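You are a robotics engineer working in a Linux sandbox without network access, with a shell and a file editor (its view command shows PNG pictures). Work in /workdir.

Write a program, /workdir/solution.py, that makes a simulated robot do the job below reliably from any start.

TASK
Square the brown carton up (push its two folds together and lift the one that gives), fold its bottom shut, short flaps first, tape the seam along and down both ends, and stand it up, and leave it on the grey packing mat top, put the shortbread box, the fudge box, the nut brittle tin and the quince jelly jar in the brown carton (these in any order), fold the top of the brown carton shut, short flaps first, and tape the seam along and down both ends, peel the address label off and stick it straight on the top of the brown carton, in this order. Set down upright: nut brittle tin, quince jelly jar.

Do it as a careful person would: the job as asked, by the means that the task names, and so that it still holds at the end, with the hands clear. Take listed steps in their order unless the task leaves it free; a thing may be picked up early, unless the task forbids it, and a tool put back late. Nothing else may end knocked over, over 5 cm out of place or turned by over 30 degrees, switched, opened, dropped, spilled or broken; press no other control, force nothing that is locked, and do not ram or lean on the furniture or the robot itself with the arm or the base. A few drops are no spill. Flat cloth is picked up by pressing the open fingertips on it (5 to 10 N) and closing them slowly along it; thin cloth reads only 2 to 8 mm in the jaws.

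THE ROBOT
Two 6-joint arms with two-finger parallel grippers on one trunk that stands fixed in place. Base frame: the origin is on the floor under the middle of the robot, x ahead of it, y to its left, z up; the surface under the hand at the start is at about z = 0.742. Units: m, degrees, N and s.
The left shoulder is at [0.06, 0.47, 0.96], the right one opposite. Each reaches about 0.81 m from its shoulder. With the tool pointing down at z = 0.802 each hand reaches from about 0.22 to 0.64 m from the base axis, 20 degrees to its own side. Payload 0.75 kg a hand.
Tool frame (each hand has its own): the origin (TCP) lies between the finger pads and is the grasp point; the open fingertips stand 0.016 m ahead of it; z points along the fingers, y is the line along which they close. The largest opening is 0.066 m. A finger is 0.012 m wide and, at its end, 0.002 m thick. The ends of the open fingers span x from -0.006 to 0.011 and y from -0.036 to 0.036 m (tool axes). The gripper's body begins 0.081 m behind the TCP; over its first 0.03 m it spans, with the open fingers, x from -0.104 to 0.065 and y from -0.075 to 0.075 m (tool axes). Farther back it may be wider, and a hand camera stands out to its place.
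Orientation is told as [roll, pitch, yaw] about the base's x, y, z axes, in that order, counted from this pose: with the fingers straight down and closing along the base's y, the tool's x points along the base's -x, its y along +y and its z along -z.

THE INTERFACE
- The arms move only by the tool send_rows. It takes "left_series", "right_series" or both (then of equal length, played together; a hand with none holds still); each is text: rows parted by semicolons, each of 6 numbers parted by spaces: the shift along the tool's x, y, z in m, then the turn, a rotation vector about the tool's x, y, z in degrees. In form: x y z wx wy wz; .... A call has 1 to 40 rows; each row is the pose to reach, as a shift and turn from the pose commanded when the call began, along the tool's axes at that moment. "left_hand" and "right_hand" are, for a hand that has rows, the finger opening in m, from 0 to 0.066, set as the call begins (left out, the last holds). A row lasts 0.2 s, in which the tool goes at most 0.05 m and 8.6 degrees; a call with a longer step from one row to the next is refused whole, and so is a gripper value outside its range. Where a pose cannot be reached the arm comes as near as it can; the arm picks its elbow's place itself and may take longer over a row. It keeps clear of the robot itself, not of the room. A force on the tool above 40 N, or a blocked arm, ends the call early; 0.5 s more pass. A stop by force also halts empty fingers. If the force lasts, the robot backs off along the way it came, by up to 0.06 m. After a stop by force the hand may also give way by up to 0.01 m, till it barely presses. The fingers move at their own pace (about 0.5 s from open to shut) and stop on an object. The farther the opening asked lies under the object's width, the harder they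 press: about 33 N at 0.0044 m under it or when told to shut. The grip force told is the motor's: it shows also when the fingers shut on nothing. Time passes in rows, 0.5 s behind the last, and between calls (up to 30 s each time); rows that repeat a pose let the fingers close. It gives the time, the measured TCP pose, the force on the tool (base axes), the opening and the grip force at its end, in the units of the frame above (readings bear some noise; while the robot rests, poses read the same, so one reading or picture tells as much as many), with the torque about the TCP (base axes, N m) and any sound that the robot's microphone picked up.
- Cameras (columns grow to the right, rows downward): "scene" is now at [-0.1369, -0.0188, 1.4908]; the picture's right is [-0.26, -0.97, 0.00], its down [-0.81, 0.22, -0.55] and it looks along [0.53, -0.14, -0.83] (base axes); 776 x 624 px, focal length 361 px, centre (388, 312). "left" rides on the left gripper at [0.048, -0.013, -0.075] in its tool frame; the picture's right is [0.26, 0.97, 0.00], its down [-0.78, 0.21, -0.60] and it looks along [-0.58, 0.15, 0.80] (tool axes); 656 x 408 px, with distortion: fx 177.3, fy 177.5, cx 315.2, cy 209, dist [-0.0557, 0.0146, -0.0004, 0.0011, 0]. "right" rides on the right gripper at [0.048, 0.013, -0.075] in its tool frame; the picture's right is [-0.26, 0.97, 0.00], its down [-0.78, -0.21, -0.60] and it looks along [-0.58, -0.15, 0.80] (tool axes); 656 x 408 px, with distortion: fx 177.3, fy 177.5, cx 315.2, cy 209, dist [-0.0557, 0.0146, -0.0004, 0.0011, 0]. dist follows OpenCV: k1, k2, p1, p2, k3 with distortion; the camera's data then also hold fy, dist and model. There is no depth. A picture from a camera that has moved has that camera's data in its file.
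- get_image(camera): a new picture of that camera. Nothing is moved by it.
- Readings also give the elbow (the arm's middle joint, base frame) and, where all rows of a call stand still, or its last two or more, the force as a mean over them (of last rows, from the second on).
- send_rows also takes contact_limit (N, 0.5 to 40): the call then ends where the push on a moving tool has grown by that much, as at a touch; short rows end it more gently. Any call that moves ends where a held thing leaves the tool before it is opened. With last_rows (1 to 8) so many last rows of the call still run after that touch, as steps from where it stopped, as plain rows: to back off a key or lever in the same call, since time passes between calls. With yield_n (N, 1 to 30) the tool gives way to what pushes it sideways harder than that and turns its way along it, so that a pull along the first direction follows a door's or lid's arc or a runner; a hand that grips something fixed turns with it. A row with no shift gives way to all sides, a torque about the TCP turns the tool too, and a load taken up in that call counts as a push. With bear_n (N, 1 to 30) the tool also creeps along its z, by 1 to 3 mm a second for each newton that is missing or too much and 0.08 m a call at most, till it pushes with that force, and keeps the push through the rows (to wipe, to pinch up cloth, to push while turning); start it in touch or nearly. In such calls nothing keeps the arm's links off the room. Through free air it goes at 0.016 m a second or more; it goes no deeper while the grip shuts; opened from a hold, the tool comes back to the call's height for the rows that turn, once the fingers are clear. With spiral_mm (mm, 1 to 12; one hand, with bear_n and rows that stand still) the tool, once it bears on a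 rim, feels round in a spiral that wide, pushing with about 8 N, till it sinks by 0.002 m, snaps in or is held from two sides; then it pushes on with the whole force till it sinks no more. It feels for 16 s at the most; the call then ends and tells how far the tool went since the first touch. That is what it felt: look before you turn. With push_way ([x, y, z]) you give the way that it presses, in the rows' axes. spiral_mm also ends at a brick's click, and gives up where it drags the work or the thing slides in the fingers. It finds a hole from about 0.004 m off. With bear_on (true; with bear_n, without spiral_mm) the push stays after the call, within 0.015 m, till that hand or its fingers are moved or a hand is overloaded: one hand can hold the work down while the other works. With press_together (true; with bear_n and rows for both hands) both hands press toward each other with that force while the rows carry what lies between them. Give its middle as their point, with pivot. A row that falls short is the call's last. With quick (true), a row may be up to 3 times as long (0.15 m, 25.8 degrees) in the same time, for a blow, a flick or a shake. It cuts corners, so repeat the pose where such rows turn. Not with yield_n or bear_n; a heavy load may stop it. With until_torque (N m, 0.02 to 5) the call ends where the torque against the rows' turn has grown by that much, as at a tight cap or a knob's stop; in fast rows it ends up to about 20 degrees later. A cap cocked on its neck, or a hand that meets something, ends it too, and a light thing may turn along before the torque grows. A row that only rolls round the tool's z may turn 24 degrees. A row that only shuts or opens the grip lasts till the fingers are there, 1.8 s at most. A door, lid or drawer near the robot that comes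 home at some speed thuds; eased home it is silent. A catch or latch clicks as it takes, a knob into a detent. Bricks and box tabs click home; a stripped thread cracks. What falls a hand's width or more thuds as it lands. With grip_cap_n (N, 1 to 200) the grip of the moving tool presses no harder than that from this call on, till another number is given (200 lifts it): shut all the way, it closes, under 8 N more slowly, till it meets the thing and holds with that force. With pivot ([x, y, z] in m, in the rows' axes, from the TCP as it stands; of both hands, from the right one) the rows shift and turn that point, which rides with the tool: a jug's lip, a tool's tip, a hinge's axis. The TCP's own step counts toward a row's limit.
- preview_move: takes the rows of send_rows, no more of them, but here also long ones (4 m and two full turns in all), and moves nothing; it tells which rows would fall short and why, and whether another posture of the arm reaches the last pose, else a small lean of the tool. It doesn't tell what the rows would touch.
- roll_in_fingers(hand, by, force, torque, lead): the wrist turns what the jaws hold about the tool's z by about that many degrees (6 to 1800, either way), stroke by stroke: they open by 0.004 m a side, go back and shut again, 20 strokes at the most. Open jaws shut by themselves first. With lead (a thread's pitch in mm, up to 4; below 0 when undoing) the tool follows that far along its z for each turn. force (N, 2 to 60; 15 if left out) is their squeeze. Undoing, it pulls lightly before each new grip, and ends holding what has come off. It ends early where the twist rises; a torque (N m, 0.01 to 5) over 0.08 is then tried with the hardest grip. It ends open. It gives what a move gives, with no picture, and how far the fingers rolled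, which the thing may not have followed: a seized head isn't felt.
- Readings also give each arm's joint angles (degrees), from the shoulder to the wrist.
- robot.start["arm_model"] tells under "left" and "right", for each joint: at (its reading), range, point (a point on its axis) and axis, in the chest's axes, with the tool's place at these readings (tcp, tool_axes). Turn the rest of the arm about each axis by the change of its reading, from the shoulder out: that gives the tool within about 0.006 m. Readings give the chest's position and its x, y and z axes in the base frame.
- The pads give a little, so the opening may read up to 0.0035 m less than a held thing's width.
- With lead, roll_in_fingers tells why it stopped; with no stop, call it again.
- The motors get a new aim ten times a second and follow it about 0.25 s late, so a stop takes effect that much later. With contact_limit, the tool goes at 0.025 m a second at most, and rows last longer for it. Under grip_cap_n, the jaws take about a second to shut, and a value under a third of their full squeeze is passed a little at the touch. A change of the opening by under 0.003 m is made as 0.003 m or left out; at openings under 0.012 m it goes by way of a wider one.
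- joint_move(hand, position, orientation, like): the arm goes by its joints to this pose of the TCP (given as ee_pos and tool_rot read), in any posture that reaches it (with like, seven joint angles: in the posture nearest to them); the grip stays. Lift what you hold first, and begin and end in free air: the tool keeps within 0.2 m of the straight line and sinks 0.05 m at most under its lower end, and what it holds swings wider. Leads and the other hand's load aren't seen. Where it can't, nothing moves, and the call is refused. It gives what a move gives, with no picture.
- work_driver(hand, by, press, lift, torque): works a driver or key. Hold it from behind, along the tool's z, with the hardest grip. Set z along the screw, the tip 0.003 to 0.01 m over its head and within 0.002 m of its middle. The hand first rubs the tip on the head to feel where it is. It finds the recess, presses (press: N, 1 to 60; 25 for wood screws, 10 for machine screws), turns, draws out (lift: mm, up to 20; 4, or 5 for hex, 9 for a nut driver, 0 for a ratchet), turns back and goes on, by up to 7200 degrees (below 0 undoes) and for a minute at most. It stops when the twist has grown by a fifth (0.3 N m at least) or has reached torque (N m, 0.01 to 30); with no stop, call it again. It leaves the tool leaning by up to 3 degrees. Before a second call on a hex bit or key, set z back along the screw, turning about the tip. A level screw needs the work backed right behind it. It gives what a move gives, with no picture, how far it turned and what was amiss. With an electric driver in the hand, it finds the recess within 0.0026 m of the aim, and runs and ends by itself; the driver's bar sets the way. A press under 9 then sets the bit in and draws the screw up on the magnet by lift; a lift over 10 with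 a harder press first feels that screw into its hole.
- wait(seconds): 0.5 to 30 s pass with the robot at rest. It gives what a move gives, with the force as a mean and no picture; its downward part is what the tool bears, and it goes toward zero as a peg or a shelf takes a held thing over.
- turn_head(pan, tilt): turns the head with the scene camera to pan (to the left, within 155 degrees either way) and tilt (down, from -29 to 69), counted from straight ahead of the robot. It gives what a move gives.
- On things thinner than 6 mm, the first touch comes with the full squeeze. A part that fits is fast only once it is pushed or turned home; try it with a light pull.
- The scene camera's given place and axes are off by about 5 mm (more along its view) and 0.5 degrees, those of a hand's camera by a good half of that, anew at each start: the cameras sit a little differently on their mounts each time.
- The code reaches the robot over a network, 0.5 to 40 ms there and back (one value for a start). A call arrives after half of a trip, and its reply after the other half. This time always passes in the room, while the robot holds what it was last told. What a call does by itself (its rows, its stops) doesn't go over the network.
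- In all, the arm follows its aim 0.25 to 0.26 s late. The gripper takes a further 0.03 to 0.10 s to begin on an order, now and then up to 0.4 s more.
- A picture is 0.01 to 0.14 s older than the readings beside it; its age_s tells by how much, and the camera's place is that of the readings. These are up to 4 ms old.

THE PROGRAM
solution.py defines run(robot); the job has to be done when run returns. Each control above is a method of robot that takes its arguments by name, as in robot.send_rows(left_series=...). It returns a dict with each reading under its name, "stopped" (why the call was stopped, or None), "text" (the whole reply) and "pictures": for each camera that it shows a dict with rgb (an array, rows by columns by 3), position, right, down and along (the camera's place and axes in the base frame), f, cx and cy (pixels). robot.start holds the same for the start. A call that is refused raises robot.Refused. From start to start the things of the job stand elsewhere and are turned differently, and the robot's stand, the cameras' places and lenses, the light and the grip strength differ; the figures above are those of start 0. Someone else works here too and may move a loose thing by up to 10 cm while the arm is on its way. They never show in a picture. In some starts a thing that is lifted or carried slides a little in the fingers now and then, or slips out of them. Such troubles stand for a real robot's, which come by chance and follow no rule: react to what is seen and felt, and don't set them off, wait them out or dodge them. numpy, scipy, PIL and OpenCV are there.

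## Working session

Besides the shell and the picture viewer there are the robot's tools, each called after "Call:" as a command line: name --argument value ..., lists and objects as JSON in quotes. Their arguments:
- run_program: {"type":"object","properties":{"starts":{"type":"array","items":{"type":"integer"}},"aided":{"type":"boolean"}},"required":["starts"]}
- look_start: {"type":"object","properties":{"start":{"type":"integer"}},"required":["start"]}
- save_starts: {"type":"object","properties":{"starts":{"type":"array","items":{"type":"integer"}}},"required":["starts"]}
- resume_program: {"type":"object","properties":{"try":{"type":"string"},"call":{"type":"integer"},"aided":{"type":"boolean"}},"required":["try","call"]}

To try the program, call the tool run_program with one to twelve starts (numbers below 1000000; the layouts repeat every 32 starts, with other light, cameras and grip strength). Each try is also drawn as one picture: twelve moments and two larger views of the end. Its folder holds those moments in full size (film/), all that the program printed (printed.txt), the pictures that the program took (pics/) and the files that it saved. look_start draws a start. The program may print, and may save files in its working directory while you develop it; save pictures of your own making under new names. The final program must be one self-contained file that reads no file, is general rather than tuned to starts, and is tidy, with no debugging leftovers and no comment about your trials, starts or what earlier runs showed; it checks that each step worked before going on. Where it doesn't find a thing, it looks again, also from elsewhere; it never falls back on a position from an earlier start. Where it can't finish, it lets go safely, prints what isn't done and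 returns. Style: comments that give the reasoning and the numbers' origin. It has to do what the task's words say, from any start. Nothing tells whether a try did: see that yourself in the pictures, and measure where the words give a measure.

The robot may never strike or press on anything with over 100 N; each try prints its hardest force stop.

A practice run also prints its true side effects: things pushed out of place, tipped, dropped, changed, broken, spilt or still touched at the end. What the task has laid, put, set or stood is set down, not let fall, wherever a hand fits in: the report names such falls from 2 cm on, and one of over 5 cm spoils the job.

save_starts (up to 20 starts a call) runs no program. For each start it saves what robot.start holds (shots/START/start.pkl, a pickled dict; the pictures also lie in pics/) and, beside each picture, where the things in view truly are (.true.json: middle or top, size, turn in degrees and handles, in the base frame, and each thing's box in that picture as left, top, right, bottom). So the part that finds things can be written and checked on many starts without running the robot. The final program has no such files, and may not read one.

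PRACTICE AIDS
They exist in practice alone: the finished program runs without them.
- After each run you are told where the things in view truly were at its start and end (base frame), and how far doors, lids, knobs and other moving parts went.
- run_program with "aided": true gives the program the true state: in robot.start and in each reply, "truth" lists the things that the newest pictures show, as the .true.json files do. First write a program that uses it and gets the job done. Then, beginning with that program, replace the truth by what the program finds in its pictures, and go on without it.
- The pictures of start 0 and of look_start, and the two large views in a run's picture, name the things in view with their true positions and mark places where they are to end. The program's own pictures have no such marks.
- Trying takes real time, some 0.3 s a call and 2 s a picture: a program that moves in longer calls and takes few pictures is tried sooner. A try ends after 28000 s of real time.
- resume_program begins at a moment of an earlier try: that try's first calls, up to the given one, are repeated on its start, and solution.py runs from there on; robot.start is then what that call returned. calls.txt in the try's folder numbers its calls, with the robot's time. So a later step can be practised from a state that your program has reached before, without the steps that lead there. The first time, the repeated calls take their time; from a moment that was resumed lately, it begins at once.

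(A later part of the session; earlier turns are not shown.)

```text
truly, at the end (base frame, m): brown carton middle [0.372, -0.237, 0.794], turned 165.0 degrees; grey packing mat top top [0.41, -0.26, 0.741], turned -90.0 degrees; address label middle [0.4, -0.128, 0.847], turned -104.0 degrees; brown carton front top flap middle [0.382, -0.2, 0.844], turned to 90.2 degrees (shut 90.0, open 0.0); red tape gun middle [0.467, -0.599, 0.769], turned 2.0 degrees; brown carton right top flap middle [0.321, -0.144, 0.841], turned to 90.0 degrees (shut 90.0, open 0.0); brown carton left top flap middle [0.463, -0.181, 0.841], turned to 90.0 degrees (shut 90.0, open 0.0); brown carton back top flap middle [0.402, -0.125, 0.844], turned to 90.3 degrees (shut 90.0, open 0.0); brown carton right wall middle [0.284, -0.134, 0.794], turned to 89.9 degrees (shut 90.0, open 0.0)
truly, parts that move: brown carton left bottom flap turns from 90 (shut) to 0 (open) degrees: 0 at the start, 0 to 172 on the way, 89.7 at the end; brown carton front bottom flap turns from 90 (shut) to 0 (open) degrees: 0 at the start, -2.2 to 91 on the way, 90 at the end; brown carton left wall turns from 90 (shut) to 0 (open) degrees: 2 at the start, 2 to 116.7 on the way, 89.9 at the end; brown carton back bottom flap turns from 90 (shut) to 0 (open) degrees: 0 at the start, -11.7 to 91.1 on the way, 90 at the end; brown carton back wall turns from 90 (shut) to 0 (open) degrees: 178 at the start, 45 to 178 on the way, 90.1 at the end; brown carton back top flap turns from 90 (shut) to 0 (open) degrees: 0 at the start, -108.9 to 90.3 on the way, 90.3 at the end; brown carton left top flap turns from 90 (shut) to 0 (open) degrees: 0 at the start, -102.1 to 131.4 on the way, 90 at the end; brown carton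 front top flap turns from 90 (shut) to 0 (open) degrees: 0 at the start, -98.8 to 90.3 on the way, 90.2 at the end
Could not stand it bottom up: the carton is not where it was.
Could not stand it bottom up: the carton is not where it was.
Could not stand it bottom up: the carton is not where it was.

start 107: the program ran to its end; ended at 1360 s after 861 calls; force stops 0; side effects: none; picture: runs/086_start107/film.png
truly, at the start (base frame, m): brown carton middle [0.344, -0.169, 0.743], turned -90.0 degrees; grey packing mat top top [0.41, -0.21, 0.741], turned -90.0 degrees; shortbread box middle [0.306, 0.15, 0.76], turned -89.0 degrees; brown carton inside top [0.3, -0.168, 0.82], turned -90.0 degrees; fudge box middle [0.296, 0.048, 0.758], turned 10.0 degrees; nut brittle tin middle [0.47, 0.077, 0.771], turned -167.0 degrees; quince jelly jar middle [0.454, 0.181, 0.769], turned -62.0 degrees; address label middle [0.604, 0.111, 0.815], turned -64.0 degrees; brown carton left wall middle [0.345, -0.133, 0.75], turned to 2.0 degrees (shut 90.0, open 0.0); brown carton left top flap middle [0.43, -0.134, 0.75], turned to 0.0 degrees (shut 90.0, open 0.0); brown carton back wall middle [0.344, -0.318, 0.752], turned to 178.0 degrees (shut 90.0, open 0.0); brown carton front top flap middle [0.433, -0.169, 0.743], turned to 0.0 degrees (shut 90.0, open 0.0); brown carton left bottom flap middle [0.26, -0.133, 0.75], turned to 0.0 degrees (shut 90.0, open 0.0); brown carton back top flap middle [0.433, -0.319, 0.752], turned to 0.0 degrees (shut 90.0, open 0.0); brown carton front bottom flap middle [0.256, -0.168, 0.743], turned to 0.0 degrees (shut 90.0, open 0.0); brown carton back bottom flap middle [0.255, -0.318, 0.752], turned to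 0.0 degrees (shut 90.0, open 0.0)
truly, at the end (base frame, m): brown carton middle [0.387, -0.205, 0.794], turned 156.0 degrees; grey packing mat top top [0.41, -0.21, 0.741], turned -90.0 degrees; address label middle [0.425, -0.105, 0.846], turned -113.0 degrees; red tape gun middle [0.472, -0.529, 0.769], turned 12.0 degrees; brown carton front top flap middle [0.402, -0.17, 0.844], turned to 90.2 degrees (shut 90.0, open 0.0); yellow dot key middle [0.272, -0.805, 0.749], turned 0.0 degrees; blue dot key middle [0.33, -0.805, 0.749], turned 0.0 degrees; pink dot key middle [0.375, -0.805, 0.749], turned 0.0 degrees
truly, parts that move: brown carton left wall turns from 90 (shut) to 0 (open) degrees: 2 at the start, 2 to 135 on the way, 87.4 at the end; brown carton left top flap turns from 90 (shut) to 0 (open) degrees: 0 at the start, -104.1 to 131 on the way, 90 at the end; brown carton back wall turns from 90 (shut) to 0 (open) degrees: 178 at the start, 45 to 178 on the way, 92.6 at the end; brown carton front top flap turns from 90 (shut) to 0 (open) degrees: 0 at the start, -97.4 to 90.3 on the way, 90.2 at the end; brown carton left bottom flap turns from 90 (shut) to 0 (open) degrees: 0 at the start, 0 to 172 on the way, 89.7 at the end; brown carton back top flap turns from 90 (shut) to 0 (open) degrees: 0 at the start, -103 to 90.3 on the way, 90.3 at the end; brown carton front bottom flap turns from 90 (shut) to 0 (open) degrees: 0 at the start, -2.1 to 90.6 on the way, 90 at the end; brown carton back bottom flap turns from 90 (shut) to 0 (open) degrees: 0 at the start, -11 to 90.6 on the way, 90 at the end
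Could not shut and tape the top: the tape gun is not where it was.
Could not shut and tape the top: the strip of tape has a gap.
The tape may be short in places.

start 112: the program ran to its end; ended at 136 s after 106 calls; force stops 0; side effects: none; picture: runs/086_start112/film.png
truly, at the start (base frame, m): grey packing mat top top [0.51, -0.16, 0.741], turned -90.0 degrees; shortbread box middle [0.382, 0.192, 0.76], turned -84.0 degrees; brown carton inside top [0.404, -0.125, 0.82], turned -90.0 degrees; fudge box middle [0.392, 0.074, 0.759], turned 177.0 degrees; nut brittle tin middle [0.562, 0.076, 0.771], turned -173.0 degrees; quince jelly jar middle [0.522, 0.167, 0.769], turned -105.0 degrees; address label middle [0.666, 0.173, 0.815], turned -98.0 degrees; brown carton left bottom flap middle [0.364, -0.09, 0.75], turned to 0.0 degrees (shut 90.0, open 0.0); brown carton front bottom flap middle [0.36, -0.125, 0.743], turned to 0.0 degrees (shut 90.0, open 0.0); brown carton left wall middle [0.449, -0.09, 0.75], turned to 2.0 degrees (shut 90.0, open 0.0); brown carton back bottom flap middle [0.36, -0.275, 0.752], turned to 0.0 degrees (shut 90.0, open 0.0); brown carton back wall middle [0.449, -0.275, 0.752], turned to 178.0 degrees (shut 90.0, open 0.0); brown carton left top flap middle [0.534, -0.09, 0.75], turned to 0.0 degrees (shut 90.0, open 0.0); brown carton front top flap middle [0.537, -0.125, 0.743], turned to 0.0 degrees (shut 90.0, open 0.0); brown carton back top flap middle [0.537, -0.275, 0.752], turned to 0.0 degrees (shut 90.0, open 0.0); label feeder middle [0.691, 0.17, 0.777], turned -98.0 degrees
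truly, at the end (base frame, m): brown carton middle [0.449, -0.125, 0.743], turned -90.0 degrees; grey packing mat top top [0.51, -0.16, 0.741], turned -90.0 degrees; shortbread box middle [0.382, 0.192, 0.76], turned -84.0 degrees; brown carton inside top [0.404, -0.125, 0.82], turned -90.0 degrees; fudge box middle [0.392, 0.074, 0.759], turned 177.0 degrees; nut brittle tin middle [0.562, 0.076, 0.771], turned -173.0 degrees; quince jelly jar middle [0.522, 0.167, 0.769], turned -105.0 degrees; address label middle [0.666, 0.173, 0.815], turned -98.0 degrees; carton leaflet middle [0.838, -0.147, 0.873], turned -80.0 degrees; brown carton back top flap middle [0.537, -0.275, 0.752], turned to 0.0 degrees (shut 90.0, open 0.0); red tape gun middle [0.502, -0.482, 0.769], turned 0.0 degrees; brown carton front top flap middle [0.537, -0.125, 0.743], turned to 0.0 degrees (shut 90.0, open 0.0); brown carton back wall middle [0.449, -0.275, 0.752], turned to 178.0 degrees (shut 90.0, open 0.0); brown carton left top flap middle [0.534, -0.09, 0.75], turned to 0.0 degrees (shut 90.0, open 0.0); brown carton left wall middle [0.449, -0.09, 0.75], turned to 2.0 degrees (shut 90.0, open 0.0); brown carton back bottom flap middle [0.36, -0.275, 0.752], turned to 0.0 degrees (shut 90.0, open 0.0)
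truly, parts that move: brown carton left bottom flap turns from 90 (shut) to 0 (open) degrees: 0 at the start, 0 to 0 on the way, 0 at the end; brown carton front bottom flap turns from 90 (shut) to 0 (open) degrees: 0 at the start, 0 to 0 on the way, 0 at the end; brown carton left wall turns from 90 (shut) to 0 (open) degrees: 2 at the start, 2 to 2 on the way, 2 at the end; brown carton back bottom flap turns from 90 (shut) to 0 (open) degrees: 0 at the start, 0 to 0 on the way, 0 at the end; brown carton back wall turns from 90 (shut) to 0 (open) degrees: 178 at the start, 178 to 178 on the way, 178 at the end; brown carton left top flap turns from 90 (shut) to 0 (open) degrees: 0 at the start, 0 to 0 on the way, 0 at the end; brown carton front top flap turns from 90 (shut) to 0 (open) degrees: 0 at the start, 0 to 0 on the way, 0 at the end; brown carton back top flap turns from 90 (shut) to 0 (open) degrees: 0 at the start, 0 to 0 on the way, 0 at the end
Could not make room: the quince jelly jar is not where it was.
Could not make room: the quince jelly jar is not where it was.
Could not make room: the quince jelly jar is not where it was.
Could not make room: the quince jelly jar is not where it was.

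start 116: the program ran to its end; ended at 1230 s after 752 calls; force stops 0; side effects: none; picture: runs/086_start116/film.png
truly, at the start (base frame, m): brown carton middle [0.452, -0.198, 0.743], turned -68.0 degrees; grey packing mat top top [0.46, -0.21, 0.741], turned -90.0 degrees; shortbread box middle [0.348, 0.153, 0.76], turned -57.0 degrees; brown carton inside top [0.411, -0.215, 0.82], turned -68.0 degrees; fudge box middle [0.339, 0.034, 0.759], turned 106.0 degrees; nut brittle tin middle [0.496, 0.095, 0.771], turned -38.0 degrees; quince jelly jar middle [0.495, 0.178, 0.769], turned -84.0 degrees; address label middle [0.615, 0.108, 0.815], turned -87.0 degrees; brown carton left bottom flap middle [0.361, -0.198, 0.75], turned to 0.0 degrees (shut 90.0, open 0.0); brown carton front bottom flap middle [0.37, -0.232, 0.743], turned to 0.0 degrees (shut 90.0, open 0.0); brown carton left wall middle [0.439, -0.166, 0.75], turned to 2.0 degrees (shut 90.0, open 0.0); brown carton back bottom flap middle [0.426, -0.371, 0.752], turned to 0.0 degrees (shut 90.0, open 0.0); brown carton left top flap middle [0.518, -0.134, 0.75], turned to 0.0 degrees (shut 90.0, open 0.0); brown carton back wall middle [0.508, -0.338, 0.752], turned to 178.0 degrees (shut 90.0, open 0.0); brown carton front top flap middle [0.535, -0.165, 0.743], turned to 0.0 degrees (shut 90.0, open 0.0); brown carton back top flap middle [0.591, -0.304, 0.752], turned to 0.0 degrees (shut 90.0, open 0.0)
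truly, at the end (base frame, m): brown carton middle [0.435, -0.207, 0.794], turned 156.0 degrees; grey packing mat top top [0.46, -0.21, 0.741], turned -90.0 degrees; address label middle [0.475, -0.107, 0.847], turned -113.0 degrees; red tape gun middle [0.509, -0.533, 0.769], turned -3.0 degrees; brown carton front top flap middle [0.45, -0.172, 0.844], turned to 90.2 degrees (shut 90.0, open 0.0); yellow dot key middle [0.322, -0.805, 0.749], turned 0.0 degrees; blue dot key middle [0.38, -0.805, 0.749], turned 0.0 degrees
truly, parts that move: brown carton left bottom flap turns from 90 (shut) to 0 (open) degrees: 0 at the start, 0 to 172 on the way, 89.7 at the end; brown carton front bottom flap turns from 90 (shut) to 0 (open) degrees: 0 at the start, -4.7 to 90.6 on the way, 90 at the end; brown carton left wall turns from 90 (shut) to 0 (open) degrees: 2 at the start, 2 to 135 on the way, 87.4 at the end; brown carton back bottom flap turns from 90 (shut) to 0 (open) degrees: 0 at the start, -11.6 to 90.6 on the way, 90 at the end; brown carton left top flap turns from 90 (shut) to 0 (open) degrees: 0 at the start, -105.2 to 131.5 on the way, 90 at the end; brown carton back wall turns from 90 (shut) to 0 (open) degrees: 178 at the start, 45 to 178 on the way, 92.6 at the end; brown carton front top flap turns from 90 (shut) to 0 (open) degrees: 0 at the start, -98.7 to 90.3 on the way, 90.2 at the end; brown carton back top flap turns from 90 (shut) to 0 (open) degrees: 0 at the start, -100.7 to 90.3 on the way, 90.3 at the end
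Could not pack the goods: the shortbread box is not where it was.

start 126: the program ran to its end; ended at 745 s after 442 calls; force stops 0; side effects: none; picture: runs/086_start126/film.png
truly, at the start (base frame, m): brown carton middle [0.46, -0.185, 0.743], turned -90.0 degrees; grey packing mat top top [0.46, -0.26, 0.741], turned -90.0 degrees; shortbread box middle [0.375, 0.1, 0.76], turned -2.0 degrees; brown carton inside top [0.415, -0.185, 0.82], turned -90.0 degrees; fudge box middle [0.335, -0.006, 0.758], turned -140.0 degrees; nut brittle tin middle [0.447, 0.0, 0.771], turned 158.0 degrees; quince jelly jar middle [0.484, 0.122, 0.769], turned -124.0 degrees; address label middle [0.58, 0.05, 0.815], turned -90.0 degrees; brown carton back wall middle [0.46, -0.335, 0.752], turned to 178.0 degrees (shut 90.0, open 0.0); brown carton back bottom flap middle [0.371, -0.335, 0.752], turned to 0.0 degrees (shut 90.0, open 0.0); brown carton back top flap middle [0.549, -0.335, 0.752], turned to 0.0 degrees (shut 90.0, open 0.0); brown carton front bottom flap middle [0.371, -0.185, 0.743], turned to 0.0 degrees (shut 90.0, open 0.0); brown carton left wall middle [0.46, -0.15, 0.75], turned to 2.0 degrees (shut 90.0, open 0.0); brown carton left bottom flap middle [0.375, -0.15, 0.75], turned to 0.0 degrees (shut 90.0, open 0.0); brown carton front top flap middle [0.549, -0.185, 0.743], turned to 0.0 degrees (shut 90.0, open 0.0); brown carton left top flap middle [0.545, -0.15, 0.75], turned to 0.0 degrees (shut 90.0, open 0.0)
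truly, at the end (base frame, m): brown carton middle [0.412, -0.211, 0.794], turned 156.0 degrees; shortbread box middle [0.375, 0.1, 0.76], turned -2.0 degrees; brown carton inside top [0.444, -0.141, 0.749], turned 156.0 degrees; fudge box middle [0.337, 0.009, 0.758], turned -141.0 degrees; nut brittle tin middle [0.456, 0.041, 0.771], turned 161.0 degrees; quince jelly jar middle [0.484, 0.122, 0.769], turned -124.0 degrees; address label middle [0.58, 0.05, 0.815], turned -90.0 degrees; brown carton back top flap middle [0.483, -0.039, 0.865], turned to -56.7 degrees (shut 90.0, open 0.0); brown carton back wall middle [0.47, -0.068, 0.794], turned to 92.6 degrees (shut 90.0, open 0.0); brown carton back bottom flap middle [0.454, -0.103, 0.743], turned to 90.3 degrees (shut 90.0, open 0.0); brown carton right top flap middle [0.31, -0.082, 0.862], turned to -55.6 degrees (shut 90.0, open 0.0); brown carton right wall middle [0.339, -0.094, 0.794], turned to 87.4 degrees (shut 90.0, open 0.0); brown carton left top flap middle [0.573, -0.197, 0.862], turned to -56.7 degrees (shut 90.0, open 0.0); brown carton left wall middle [0.543, -0.186, 0.794], turned to 87.4 degrees (shut 90.0, open 0.0); brown carton right bottom flap middle [0.374, -0.108, 0.753], turned to 98.5 degrees (shut 90.0, open 0.0); brown carton front top flap middle [0.4, -0.239, 0.867], turned to -54.0 degrees (shut 90.0, open 0.0)
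truly, parts that move: brown carton back wall turns from 90 (shut) to 0 (open) degrees: 178 at the start, 47 to 178 on the way, 92.6 at the end; brown carton back bottom flap turns from 90 (shut) to 0 (open) degrees: 0 at the start, -11.9 to 90.6 on the way, 90.3 at the end; brown carton back top flap turns from 90 (shut) to 0 (open) degrees: 0 at the start, -105.4 to 1.4 on the way, -56.7 at the end; brown carton front bottom flap turns from 90 (shut) to 0 (open) degrees: 0 at the start, -4.7 to 90.6 on the way, 90.4 at the end; brown carton left wall turns from 90 (shut) to 0 (open) degrees: 2 at the start, 2 to 133 on the way, 87.4 at the end; brown carton left bottom flap turns from 90 (shut) to 0 (open) degrees: 0 at the start, 0 to 172 on the way, 97.8 at the end; brown carton front top flap turns from 90 (shut) to 0 (open) degrees: 0 at the start, -100.9 to 1.7 on the way, -54 at the end; brown carton left top flap turns from 90 (shut) to 0 (open) degrees: 0 at the start, -106.4 to 0.2 on the way, -56.7 at the end
Could not stand it bottom up: the carton is not where it was.
Could not stand it bottom up: the carton is not where it was.
Could not stand it bottom up: the carton is not where it was.
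Could not pack the goods: the right hand missed the flap.
Could not pack the goods: the right hand missed the flap.
Could not pack the goods: the right hand missed the flap.
Could not pack the goods: the right hand missed the flap.

start 127: the program ran to its end; ended at 1301 s after 815 calls; force stops 0; side effects: none; picture: runs/086_start127/film.png
truly, at the start (base frame, m): grey packing mat top top [0.51, -0.11, 0.741], turned -90.0 degrees; shortbread box middle [0.393, 0.28, 0.76], turned -22.0 degrees; brown carton inside top [0.452, -0.073, 0.82], turned -77.0 degrees; fudge box middle [0.373, 0.148, 0.758], turned 43.0 degrees; nut brittle tin middle [0.501, 0.161, 0.771], turned -112.0 degrees; quince jelly jar middle [0.516, 0.252, 0.769], turned 25.0 degrees; address label middle [0.634, 0.183, 0.815], turned -80.0 degrees; brown carton left bottom flap middle [0.405, -0.048, 0.75], turned to 0.0 degrees (shut 90.0, open 0.0); brown carton front bottom flap middle [0.409, -0.083, 0.743], turned to 0.0 degrees (shut 90.0, open 0.0); brown carton left wall middle [0.487, -0.028, 0.75], turned to 2.0 degrees (shut 90.0, open 0.0); brown carton back bottom flap middle [0.443, -0.229, 0.752], turned to 0.0 degrees (shut 90.0, open 0.0); brown carton back wall middle [0.53, -0.208, 0.752], turned to 178.0 degrees (shut 90.0, open 0.0); brown carton left top flap middle [0.57, -0.009, 0.75], turned to 0.0 degrees (shut 90.0, open 0.0); brown carton front top flap middle [0.582, -0.042, 0.743], turned to 0.0 degrees (shut 90.0, open 0.0); brown carton back top flap middle [0.616, -0.188, 0.752], turned to 0.0 degrees (shut 90.0, open 0.0)
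truly, at the end (base frame, m): brown carton middle [0.487, -0.202, 0.794], turned 158.0 degrees; address label middle [0.522, -0.104, 0.846], turned -112.0 degrees; yellow dot key middle [0.371, -0.705, 0.749], turned 0.0 degrees; red tape gun middle [0.507, -0.423, 0.769], turned 10.0 degrees; blue dot key middle [0.43, -0.705, 0.749], turned 0.0 degrees; pink dot key middle [0.475, -0.705, 0.749], turned 0.0 degrees; brown carton front top flap middle [0.501, -0.167, 0.844], turned to 90.2 degrees (shut 90.0, open 0.0)
truly, parts that move: brown carton left bottom flap turns from 90 (shut) to 0 (open) degrees: 0 at the start, 0 to 172 on the way, 89.7 at the end; brown carton front bottom flap turns from 90 (shut) to 0 (open) degrees: 0 at the start, -2.6 to 90.6 on the way, 90 at the end; brown carton left wall turns from 90 (shut) to 0 (open) degrees: 2 at the start, 2 to 135 on the way, 87.4 at the end; brown carton back bottom flap turns from 90 (shut) to 0 (open) degrees: 0 at the start, -10.8 to 90.6 on the way, 90 at the end; brown carton back wall turns from 90 (shut) to 0 (open) degrees: 178 at the start, 45 to 178 on the way, 92.6 at the end; brown carton left top flap turns from 90 (shut) to 0 (open) degrees: 0 at the start, -108.4 to 136.3 on the way, 90 at the end; brown carton front top flap turns from 90 (shut) to 0 (open) degrees: 0 at the start, -97.2 to 90.3 on the way, 90.2 at the end; brown carton back top flap turns from 90 (shut) to 0 (open) degrees: 0 at the start, -104.9 to 90.3 on the way, 90.3 at the end
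Could not shut and tape the top: the tape gun is not where it was.
```

```bash
cd /workdir && cp -r dev old/dev_086 && ls runs | grep 086 && wc -l dev/*.py && cat dev/main.py
```

```text
086_start100
086_start101
086_start102
086_start105
086_start106
086_start107
086_start112
086_start116
086_start126
086_start127
086_start96
086_start99
   581 dev/base.py
   113 dev/carton.py
   140 dev/dbg.py
    57 dev/dbgrun.py
    41 dev/fake.py
   158 dev/find.py
   251 dev/main.py
   274 dev/pack.py
   294 dev/see.py
  1055 dev/steps.py
   233 dev/thing.py
    13 dev/x1.py
    23 dev/x2.py
    21 dev/x3.py
    48 dev/x4.py
    90 dev/x5.py
    30 dev/x6.py
    45 dev/x7.py
  3467 total


# ---------------------------------------------------------------- the job
# Each stage starts from what was last seen, so it can simply be run again after a mishap.
# The places and turns that are tried first are those where both wrists have the most room.

def survey(b):
    if b.mat is None:
        calibrate(b)
    b.carton = lying(*b.mat[:2], -90, 2)
    b.expected = see_carton(b, *[b.carton.moved(*b.mat[:2], yaw) for yaw in (-115, -65)])
    see_things(b, *SIZES)
    for name in SIZES:
        whereabouts(b, name)
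    b.gun_home = b.things["tape gun"]


def clear_the_mat(b):
    """Goods before or behind the mat would be out of reach behind the standing carton, and those close beside it in its way."""
    spread_out = on_end(0.45, -0.14, -20, legs=0).folded(-54, 0, 1, 2, 3)

    def harmless(thing):
        return thing.foot[1] > b.mat[1] + 0.2 and gap_to(thing, [spread_out]) > 0.012

    for name in GOODS:
        if not harmless(whereabouts(b, name)):
            move_aside(b, b.things[name], harmless)


def on_its_flaps(b):
    return places(b, on_end(0, 0, -90, 90), 0.46, -0.13, (-95, -105, -115))


def open_up(b):
    def plan_standing_up(trial):
        return plan_carry(supposing(trial, opened(trial.carton)), on_end(0.45, min(-0.16, trial.carton.centre[1]), -110, 90), [2], ["right"])

    def plan_getting_there(trial):
        return {} if trial.carton is b.carton or b.carton.skew < 15 else plan_carry(b, trial.carton, [2])

    # Within 15 degrees of square will do: folding the flaps does the rest. The carton is not
    # dragged exactly, so it is aimed at a roomy place, and the longer that takes the less room has to do.
    planners = plan_opening, plan_standing_up, plan_getting_there
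    for moves in range(7):
        if b.carton.skew > (74 if moves < 5 else 66):
            return
        place = b.carton
        if room_at(b, place, planners, b.things) < 3 - moves:
            grids = places(b, place, 0.48, -0.16, (-112, -120, -104)) + places(b, place, 0.47, -0.175, (-112, -116, -108))
            place = best_place(b, [place] + grids, *planners, enough=5)
        if b.carton.is_near(place, 0.006, 2.5):
            open_flat(b, 123 if moves < 3 else 0)
        elif b.carton.skew < 15:
            drag_flat(b, place)
        else:
            carry(b, place, plan_carry(b, place, [2]))
    if b.carton.skew < 66:
        raise Stuck("the carton does not stay square")


def stand_on_flaps(b):
    if not b.carton.upright:
        place = best_place(b, [place.but(skew=b.carton.skew) for place in on_its_flaps(b)], plan_short_folds, lambda trial: plan_carry(b, trial.carton, [2]))
        carry(b, place, plan_carry(b, place, [2]))
    if not b.carton.upright:
        raise Stuck("the carton does not stand")


def short_flaps(b):
    if b.carton.flaps[[1, 3]].min() < 50:
        slide(b, best_place(b, [b.carton] + places(b, b.carton, 0.46, -0.1, (-90, -100, -80)), plan_short_folds))
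        fold_short_flaps(b)
    if b.carton.flaps[[1, 3]].min() < 50:
        raise Stuck("a short flap still stands open")


def steer_for(b, options, *planners):
    steer(b, best_place(b, options, *planners, lambda trial: {} if trial.carton is b.carton else plan_steering(b, trial.carton)))


def plan_taping_when_shut(b):
    return {"left": plan_hold(b), **plan_taping(supposing(b, b.carton.folded(90, 0, 1, 2, 3)))}


def hold_for_taping(b):
    steer_for(b, [b.carton] + places(b, b.carton, 0.44, -0.13, (-36, -44, -30)), plan_taping_when_shut)
    return hold_shut(b, plan_hold(b))


def tape_down(b, helping):
    """Tape the held end and check the strip. A second strip need only turn each corner, and after a third the job goes on."""
    b.carton = b.carton.folded(90, 0, 1, 2, 3)
    if see_carton(b).flaps[[0, 2]].min() < 75:
        raise Stuck("a long flap is not held down")
    shut = b.carton = b.expected = b.carton.folded(90, 0, 1, 2, 3)
    tape_seam(b, helping)
    b.carton = shut.but(strips=shut.strips + 1)
    bare = bare_spots(b)
    if sum(normal[2] for _, normal in bare) > 7:
        b.carton, b.expected = shut.but(strips=0), shut.folded(45, 0, 2).but(strips=0)
        raise Stuck("the tape does not hold the flaps")
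    b.expected = b.carton
    if b.carton.strips < 3 and any(b.carton.strips < 2 or point[2] > shut.lid()[0][2] - 0.02 for point, _ in bare):
        raise Stuck("the strip of tape has a gap")
    if bare:
        print("The tape may be short in places.")


def shut_bottom(b):
    ready_gun(b)
    if b.carton.flaps[[0, 2]].min() < 42:
        planners = [plan_long_folds, plan_taping_when_shut, lambda trial: plan_crease(trial, 1), lambda trial: plan_crease(trial, 3)]
        place = best_place(b, [b.carton] + places(b, b.carton, 0.45, -0.11, (-32, -38, -24)), *planners)
        slide(b, place, (0, 2))
        for i in (1, 3):
            if b.carton.flaps[i] < 92 and b.carton.flaps[[0, 2]].max() < 25:
                crease(b, i)
        slide(b, best_place(b, [b.carton, b.carton.moved(*place.centre[:2], place.yaw)], *planners[:2]), (0, 2))
        fold_long_flaps(b)
    if b.carton.flaps[[0, 2]].min() < 40:
        raise Stuck("a long flap still stands open")
    tape_down(b, hold_for_taping(b))


def shut_top(b):
    ready_gun(b)
    if b.carton.flaps[[0, 2]].min() > 75:
        return tape_down(b, hold_for_taping(b))
    slide(b, best_place(b, [b.carton] + places(b, b.carton, 0.44, -0.13, (-36, -30, -40)), plan_closing, plan_taping_when_shut), (0, 2))
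    return tape_down(b, close_top(b))


def turn_over(b):
    if b.carton.upright and b.carton.flaps[0] > 45:
        steer_for(b, [b.carton] + places(b, b.carton, 0.45, -0.11, (-12, -5, -20)), plan_tumble)
        tumble(b)
    if not b.carton.upright:
        if b.carton.flaps[0] > 45:
            b.carton = b.expected = b.carton.from_other_end()
        flaps = [i for i in range(4) if b.carton.wall(i)[2][2] > -0.5]
        standing = b.carton.but(R=turn(90 * np.cross(b.carton.R[:, 2], EZ)) @ b.carton.R).grounded()
        place = best_place(b, places(b, standing, 0.45, -0.13, (-20, -30, -10)), lambda trial: plan_carry(b, trial.carton, flaps),
                           lambda trial: plan_spreading(trial, (1, 3)))
        carry(b, place, plan_carry(b, place, flaps))
    if not b.carton.upright or b.carton.flaps[0] > 45:
        raise Stuck("the carton does not stand on its bottom")


def spread_flaps(b):
    for flaps in ((1, 3), (0, 2)):
        if b.carton.flaps[list(flaps)].max() > -30:
            slide(b, best_place(b, [b.carton] + places(b, b.carton, 0.45, -0.13, (-20, -30, -10)), lambda trial: plan_spreading(trial, flaps)))
            spread(b, flaps)


def pack(b):
    if not b.packed:
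        slide(b, b.carton.moved(b.mat[0] - 0.01, np.clip(-0.25, b.mat[1] - 0.095, b.mat[1] + 0.095), -15))
    see_things(b, *[name for name in GOODS if name not in b.packed])
    for _ in range(4 * len(GOODS)):
        if len(b.packed) == len(GOODS):
            snap(b, 'packed', 'scene')
            return
        pack_one(b)
    raise Stuck("the goods do not get into the carton")


def on_mat(b, carton, margin=0.0):
    corners = np.array([carton.corner(i) for i in range(4)]) - (*b.mat[:2], 0)
    return (np.abs(corners @ rz(b.mat[2]))[:, :2] < MAT_HALF - BOARD - margin).all()


def label(b):
    def plan_labelling(trial):
        plans = plan_sticking(trial, *(b.pinch or peel.option[2::2]))
        return {**plans, "left": plans["left"]._replace(room=plans["left"].room - 3)}  # the label needs room too

    if not b.pinch and (not b.label_laid or on_feeder(b)):
        peel = plan_peeling(b)
        options = [b.carton] + places(b, b.carton, b.mat[0], -0.13, (-25, -15, -35))
        steer_for(b, sorted(options, key=lambda place: not on_mat(b, place)), plan_labelling, lambda trial: {"left": plan_peeling(trial)})
        peel_label(b, plan_peeling(b))
    plans = {"right": plan_dabbing(b)}
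    if b.pinch:
        plans = plan_sticking(b, *b.pinch)
        lay_label(b, plans)
    else:
        take_positions(b, plans, b.carton)
    dab(b, plans["right"], 0, 0.022, 0.045)
    b.shift("right", 0.1 * EZ)
    finish(b); show(b, 'stuck', 'address label')
    middle, seam = label_spot(b.carton)
    if whiteness(b, middle + np.array([s * seam + y * np.cross(seam, EZ) for s in np.linspace(-0.045, 0.045, 7) for y in (-0.03, 0.03)])) < 0.3:
        raise Stuck("the label is not on the lid")


def tidy_up(b):
    if not on_mat(b, b.carton):
        options = places(b, b.carton, *b.mat[:2] + (0, 0.06), b.carton.yaw + vec(0, 10, -10))
        steer_for(b, [place for place in options if on_mat(b, place, 0.008)])
    see_things(b, "tape gun")
    place_gun(b, b.gun_home, 0.015, (-10, 10))
    if not on_mat(b, b.carton):
        raise Stuck("the carton is not all on the mat")


STAGES = (("find everything", survey), ("make room", clear_the_mat), ("square the carton up", open_up),
          ("stand it bottom up", stand_on_flaps),
          ("fold the bottom's short flaps", short_flaps), ("shut and tape the bottom", shut_bottom),
          ("stand it on its bottom", turn_over), ("open its top", spread_flaps), ("pack the goods", pack),
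          ("fold the top's short flaps", short_flaps), ("shut and tape the top", shut_top),
          ("stick the label on", label), ("tidy up", tidy_up))


GOES = 6


def recover(b):
    withdraw(b)
    if b.carton:
        expected = b.expected or b.carton
        b.expected = see_carton(b, expected, b.carton.but(flaps=(b.carton.flaps + expected.flaps) / 2))
        see_things(b, *[name for name in SIZES if name not in b.packed])


def work_at(b, what, stage):
    """Several goes at a stage, each after a fresh look at everything; whether one of them worked."""
    b.mishaps = 0
    while b.mishaps < GOES:
        try:
            if b.mishaps:
                recover(b)
            stage(b)
            return True
        except (Stuck, b.robot.Refused) as trouble:
            print("Could not %s: %s." % (what, trouble)); log('STUCK', b.robot.n, what, str(trouble)[:150]); snap(b, 'stuck', 'scene')
            b.mishaps += 1
    return False


def run(robot):
    b = Body(robot)
    for done, (what, stage) in enumerate(STAGES):
        if not work_at(b, what, stage):
            print("Not done: %s." % ", ".join(what for what, _ in STAGES[done:]))
            try:
                withdraw(b)
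            except (Stuck, robot.Refused) as trouble:
                print("The arms stay where they are: %s." % trouble)
            return
    print("The carton is packed, taped and labelled.")
```

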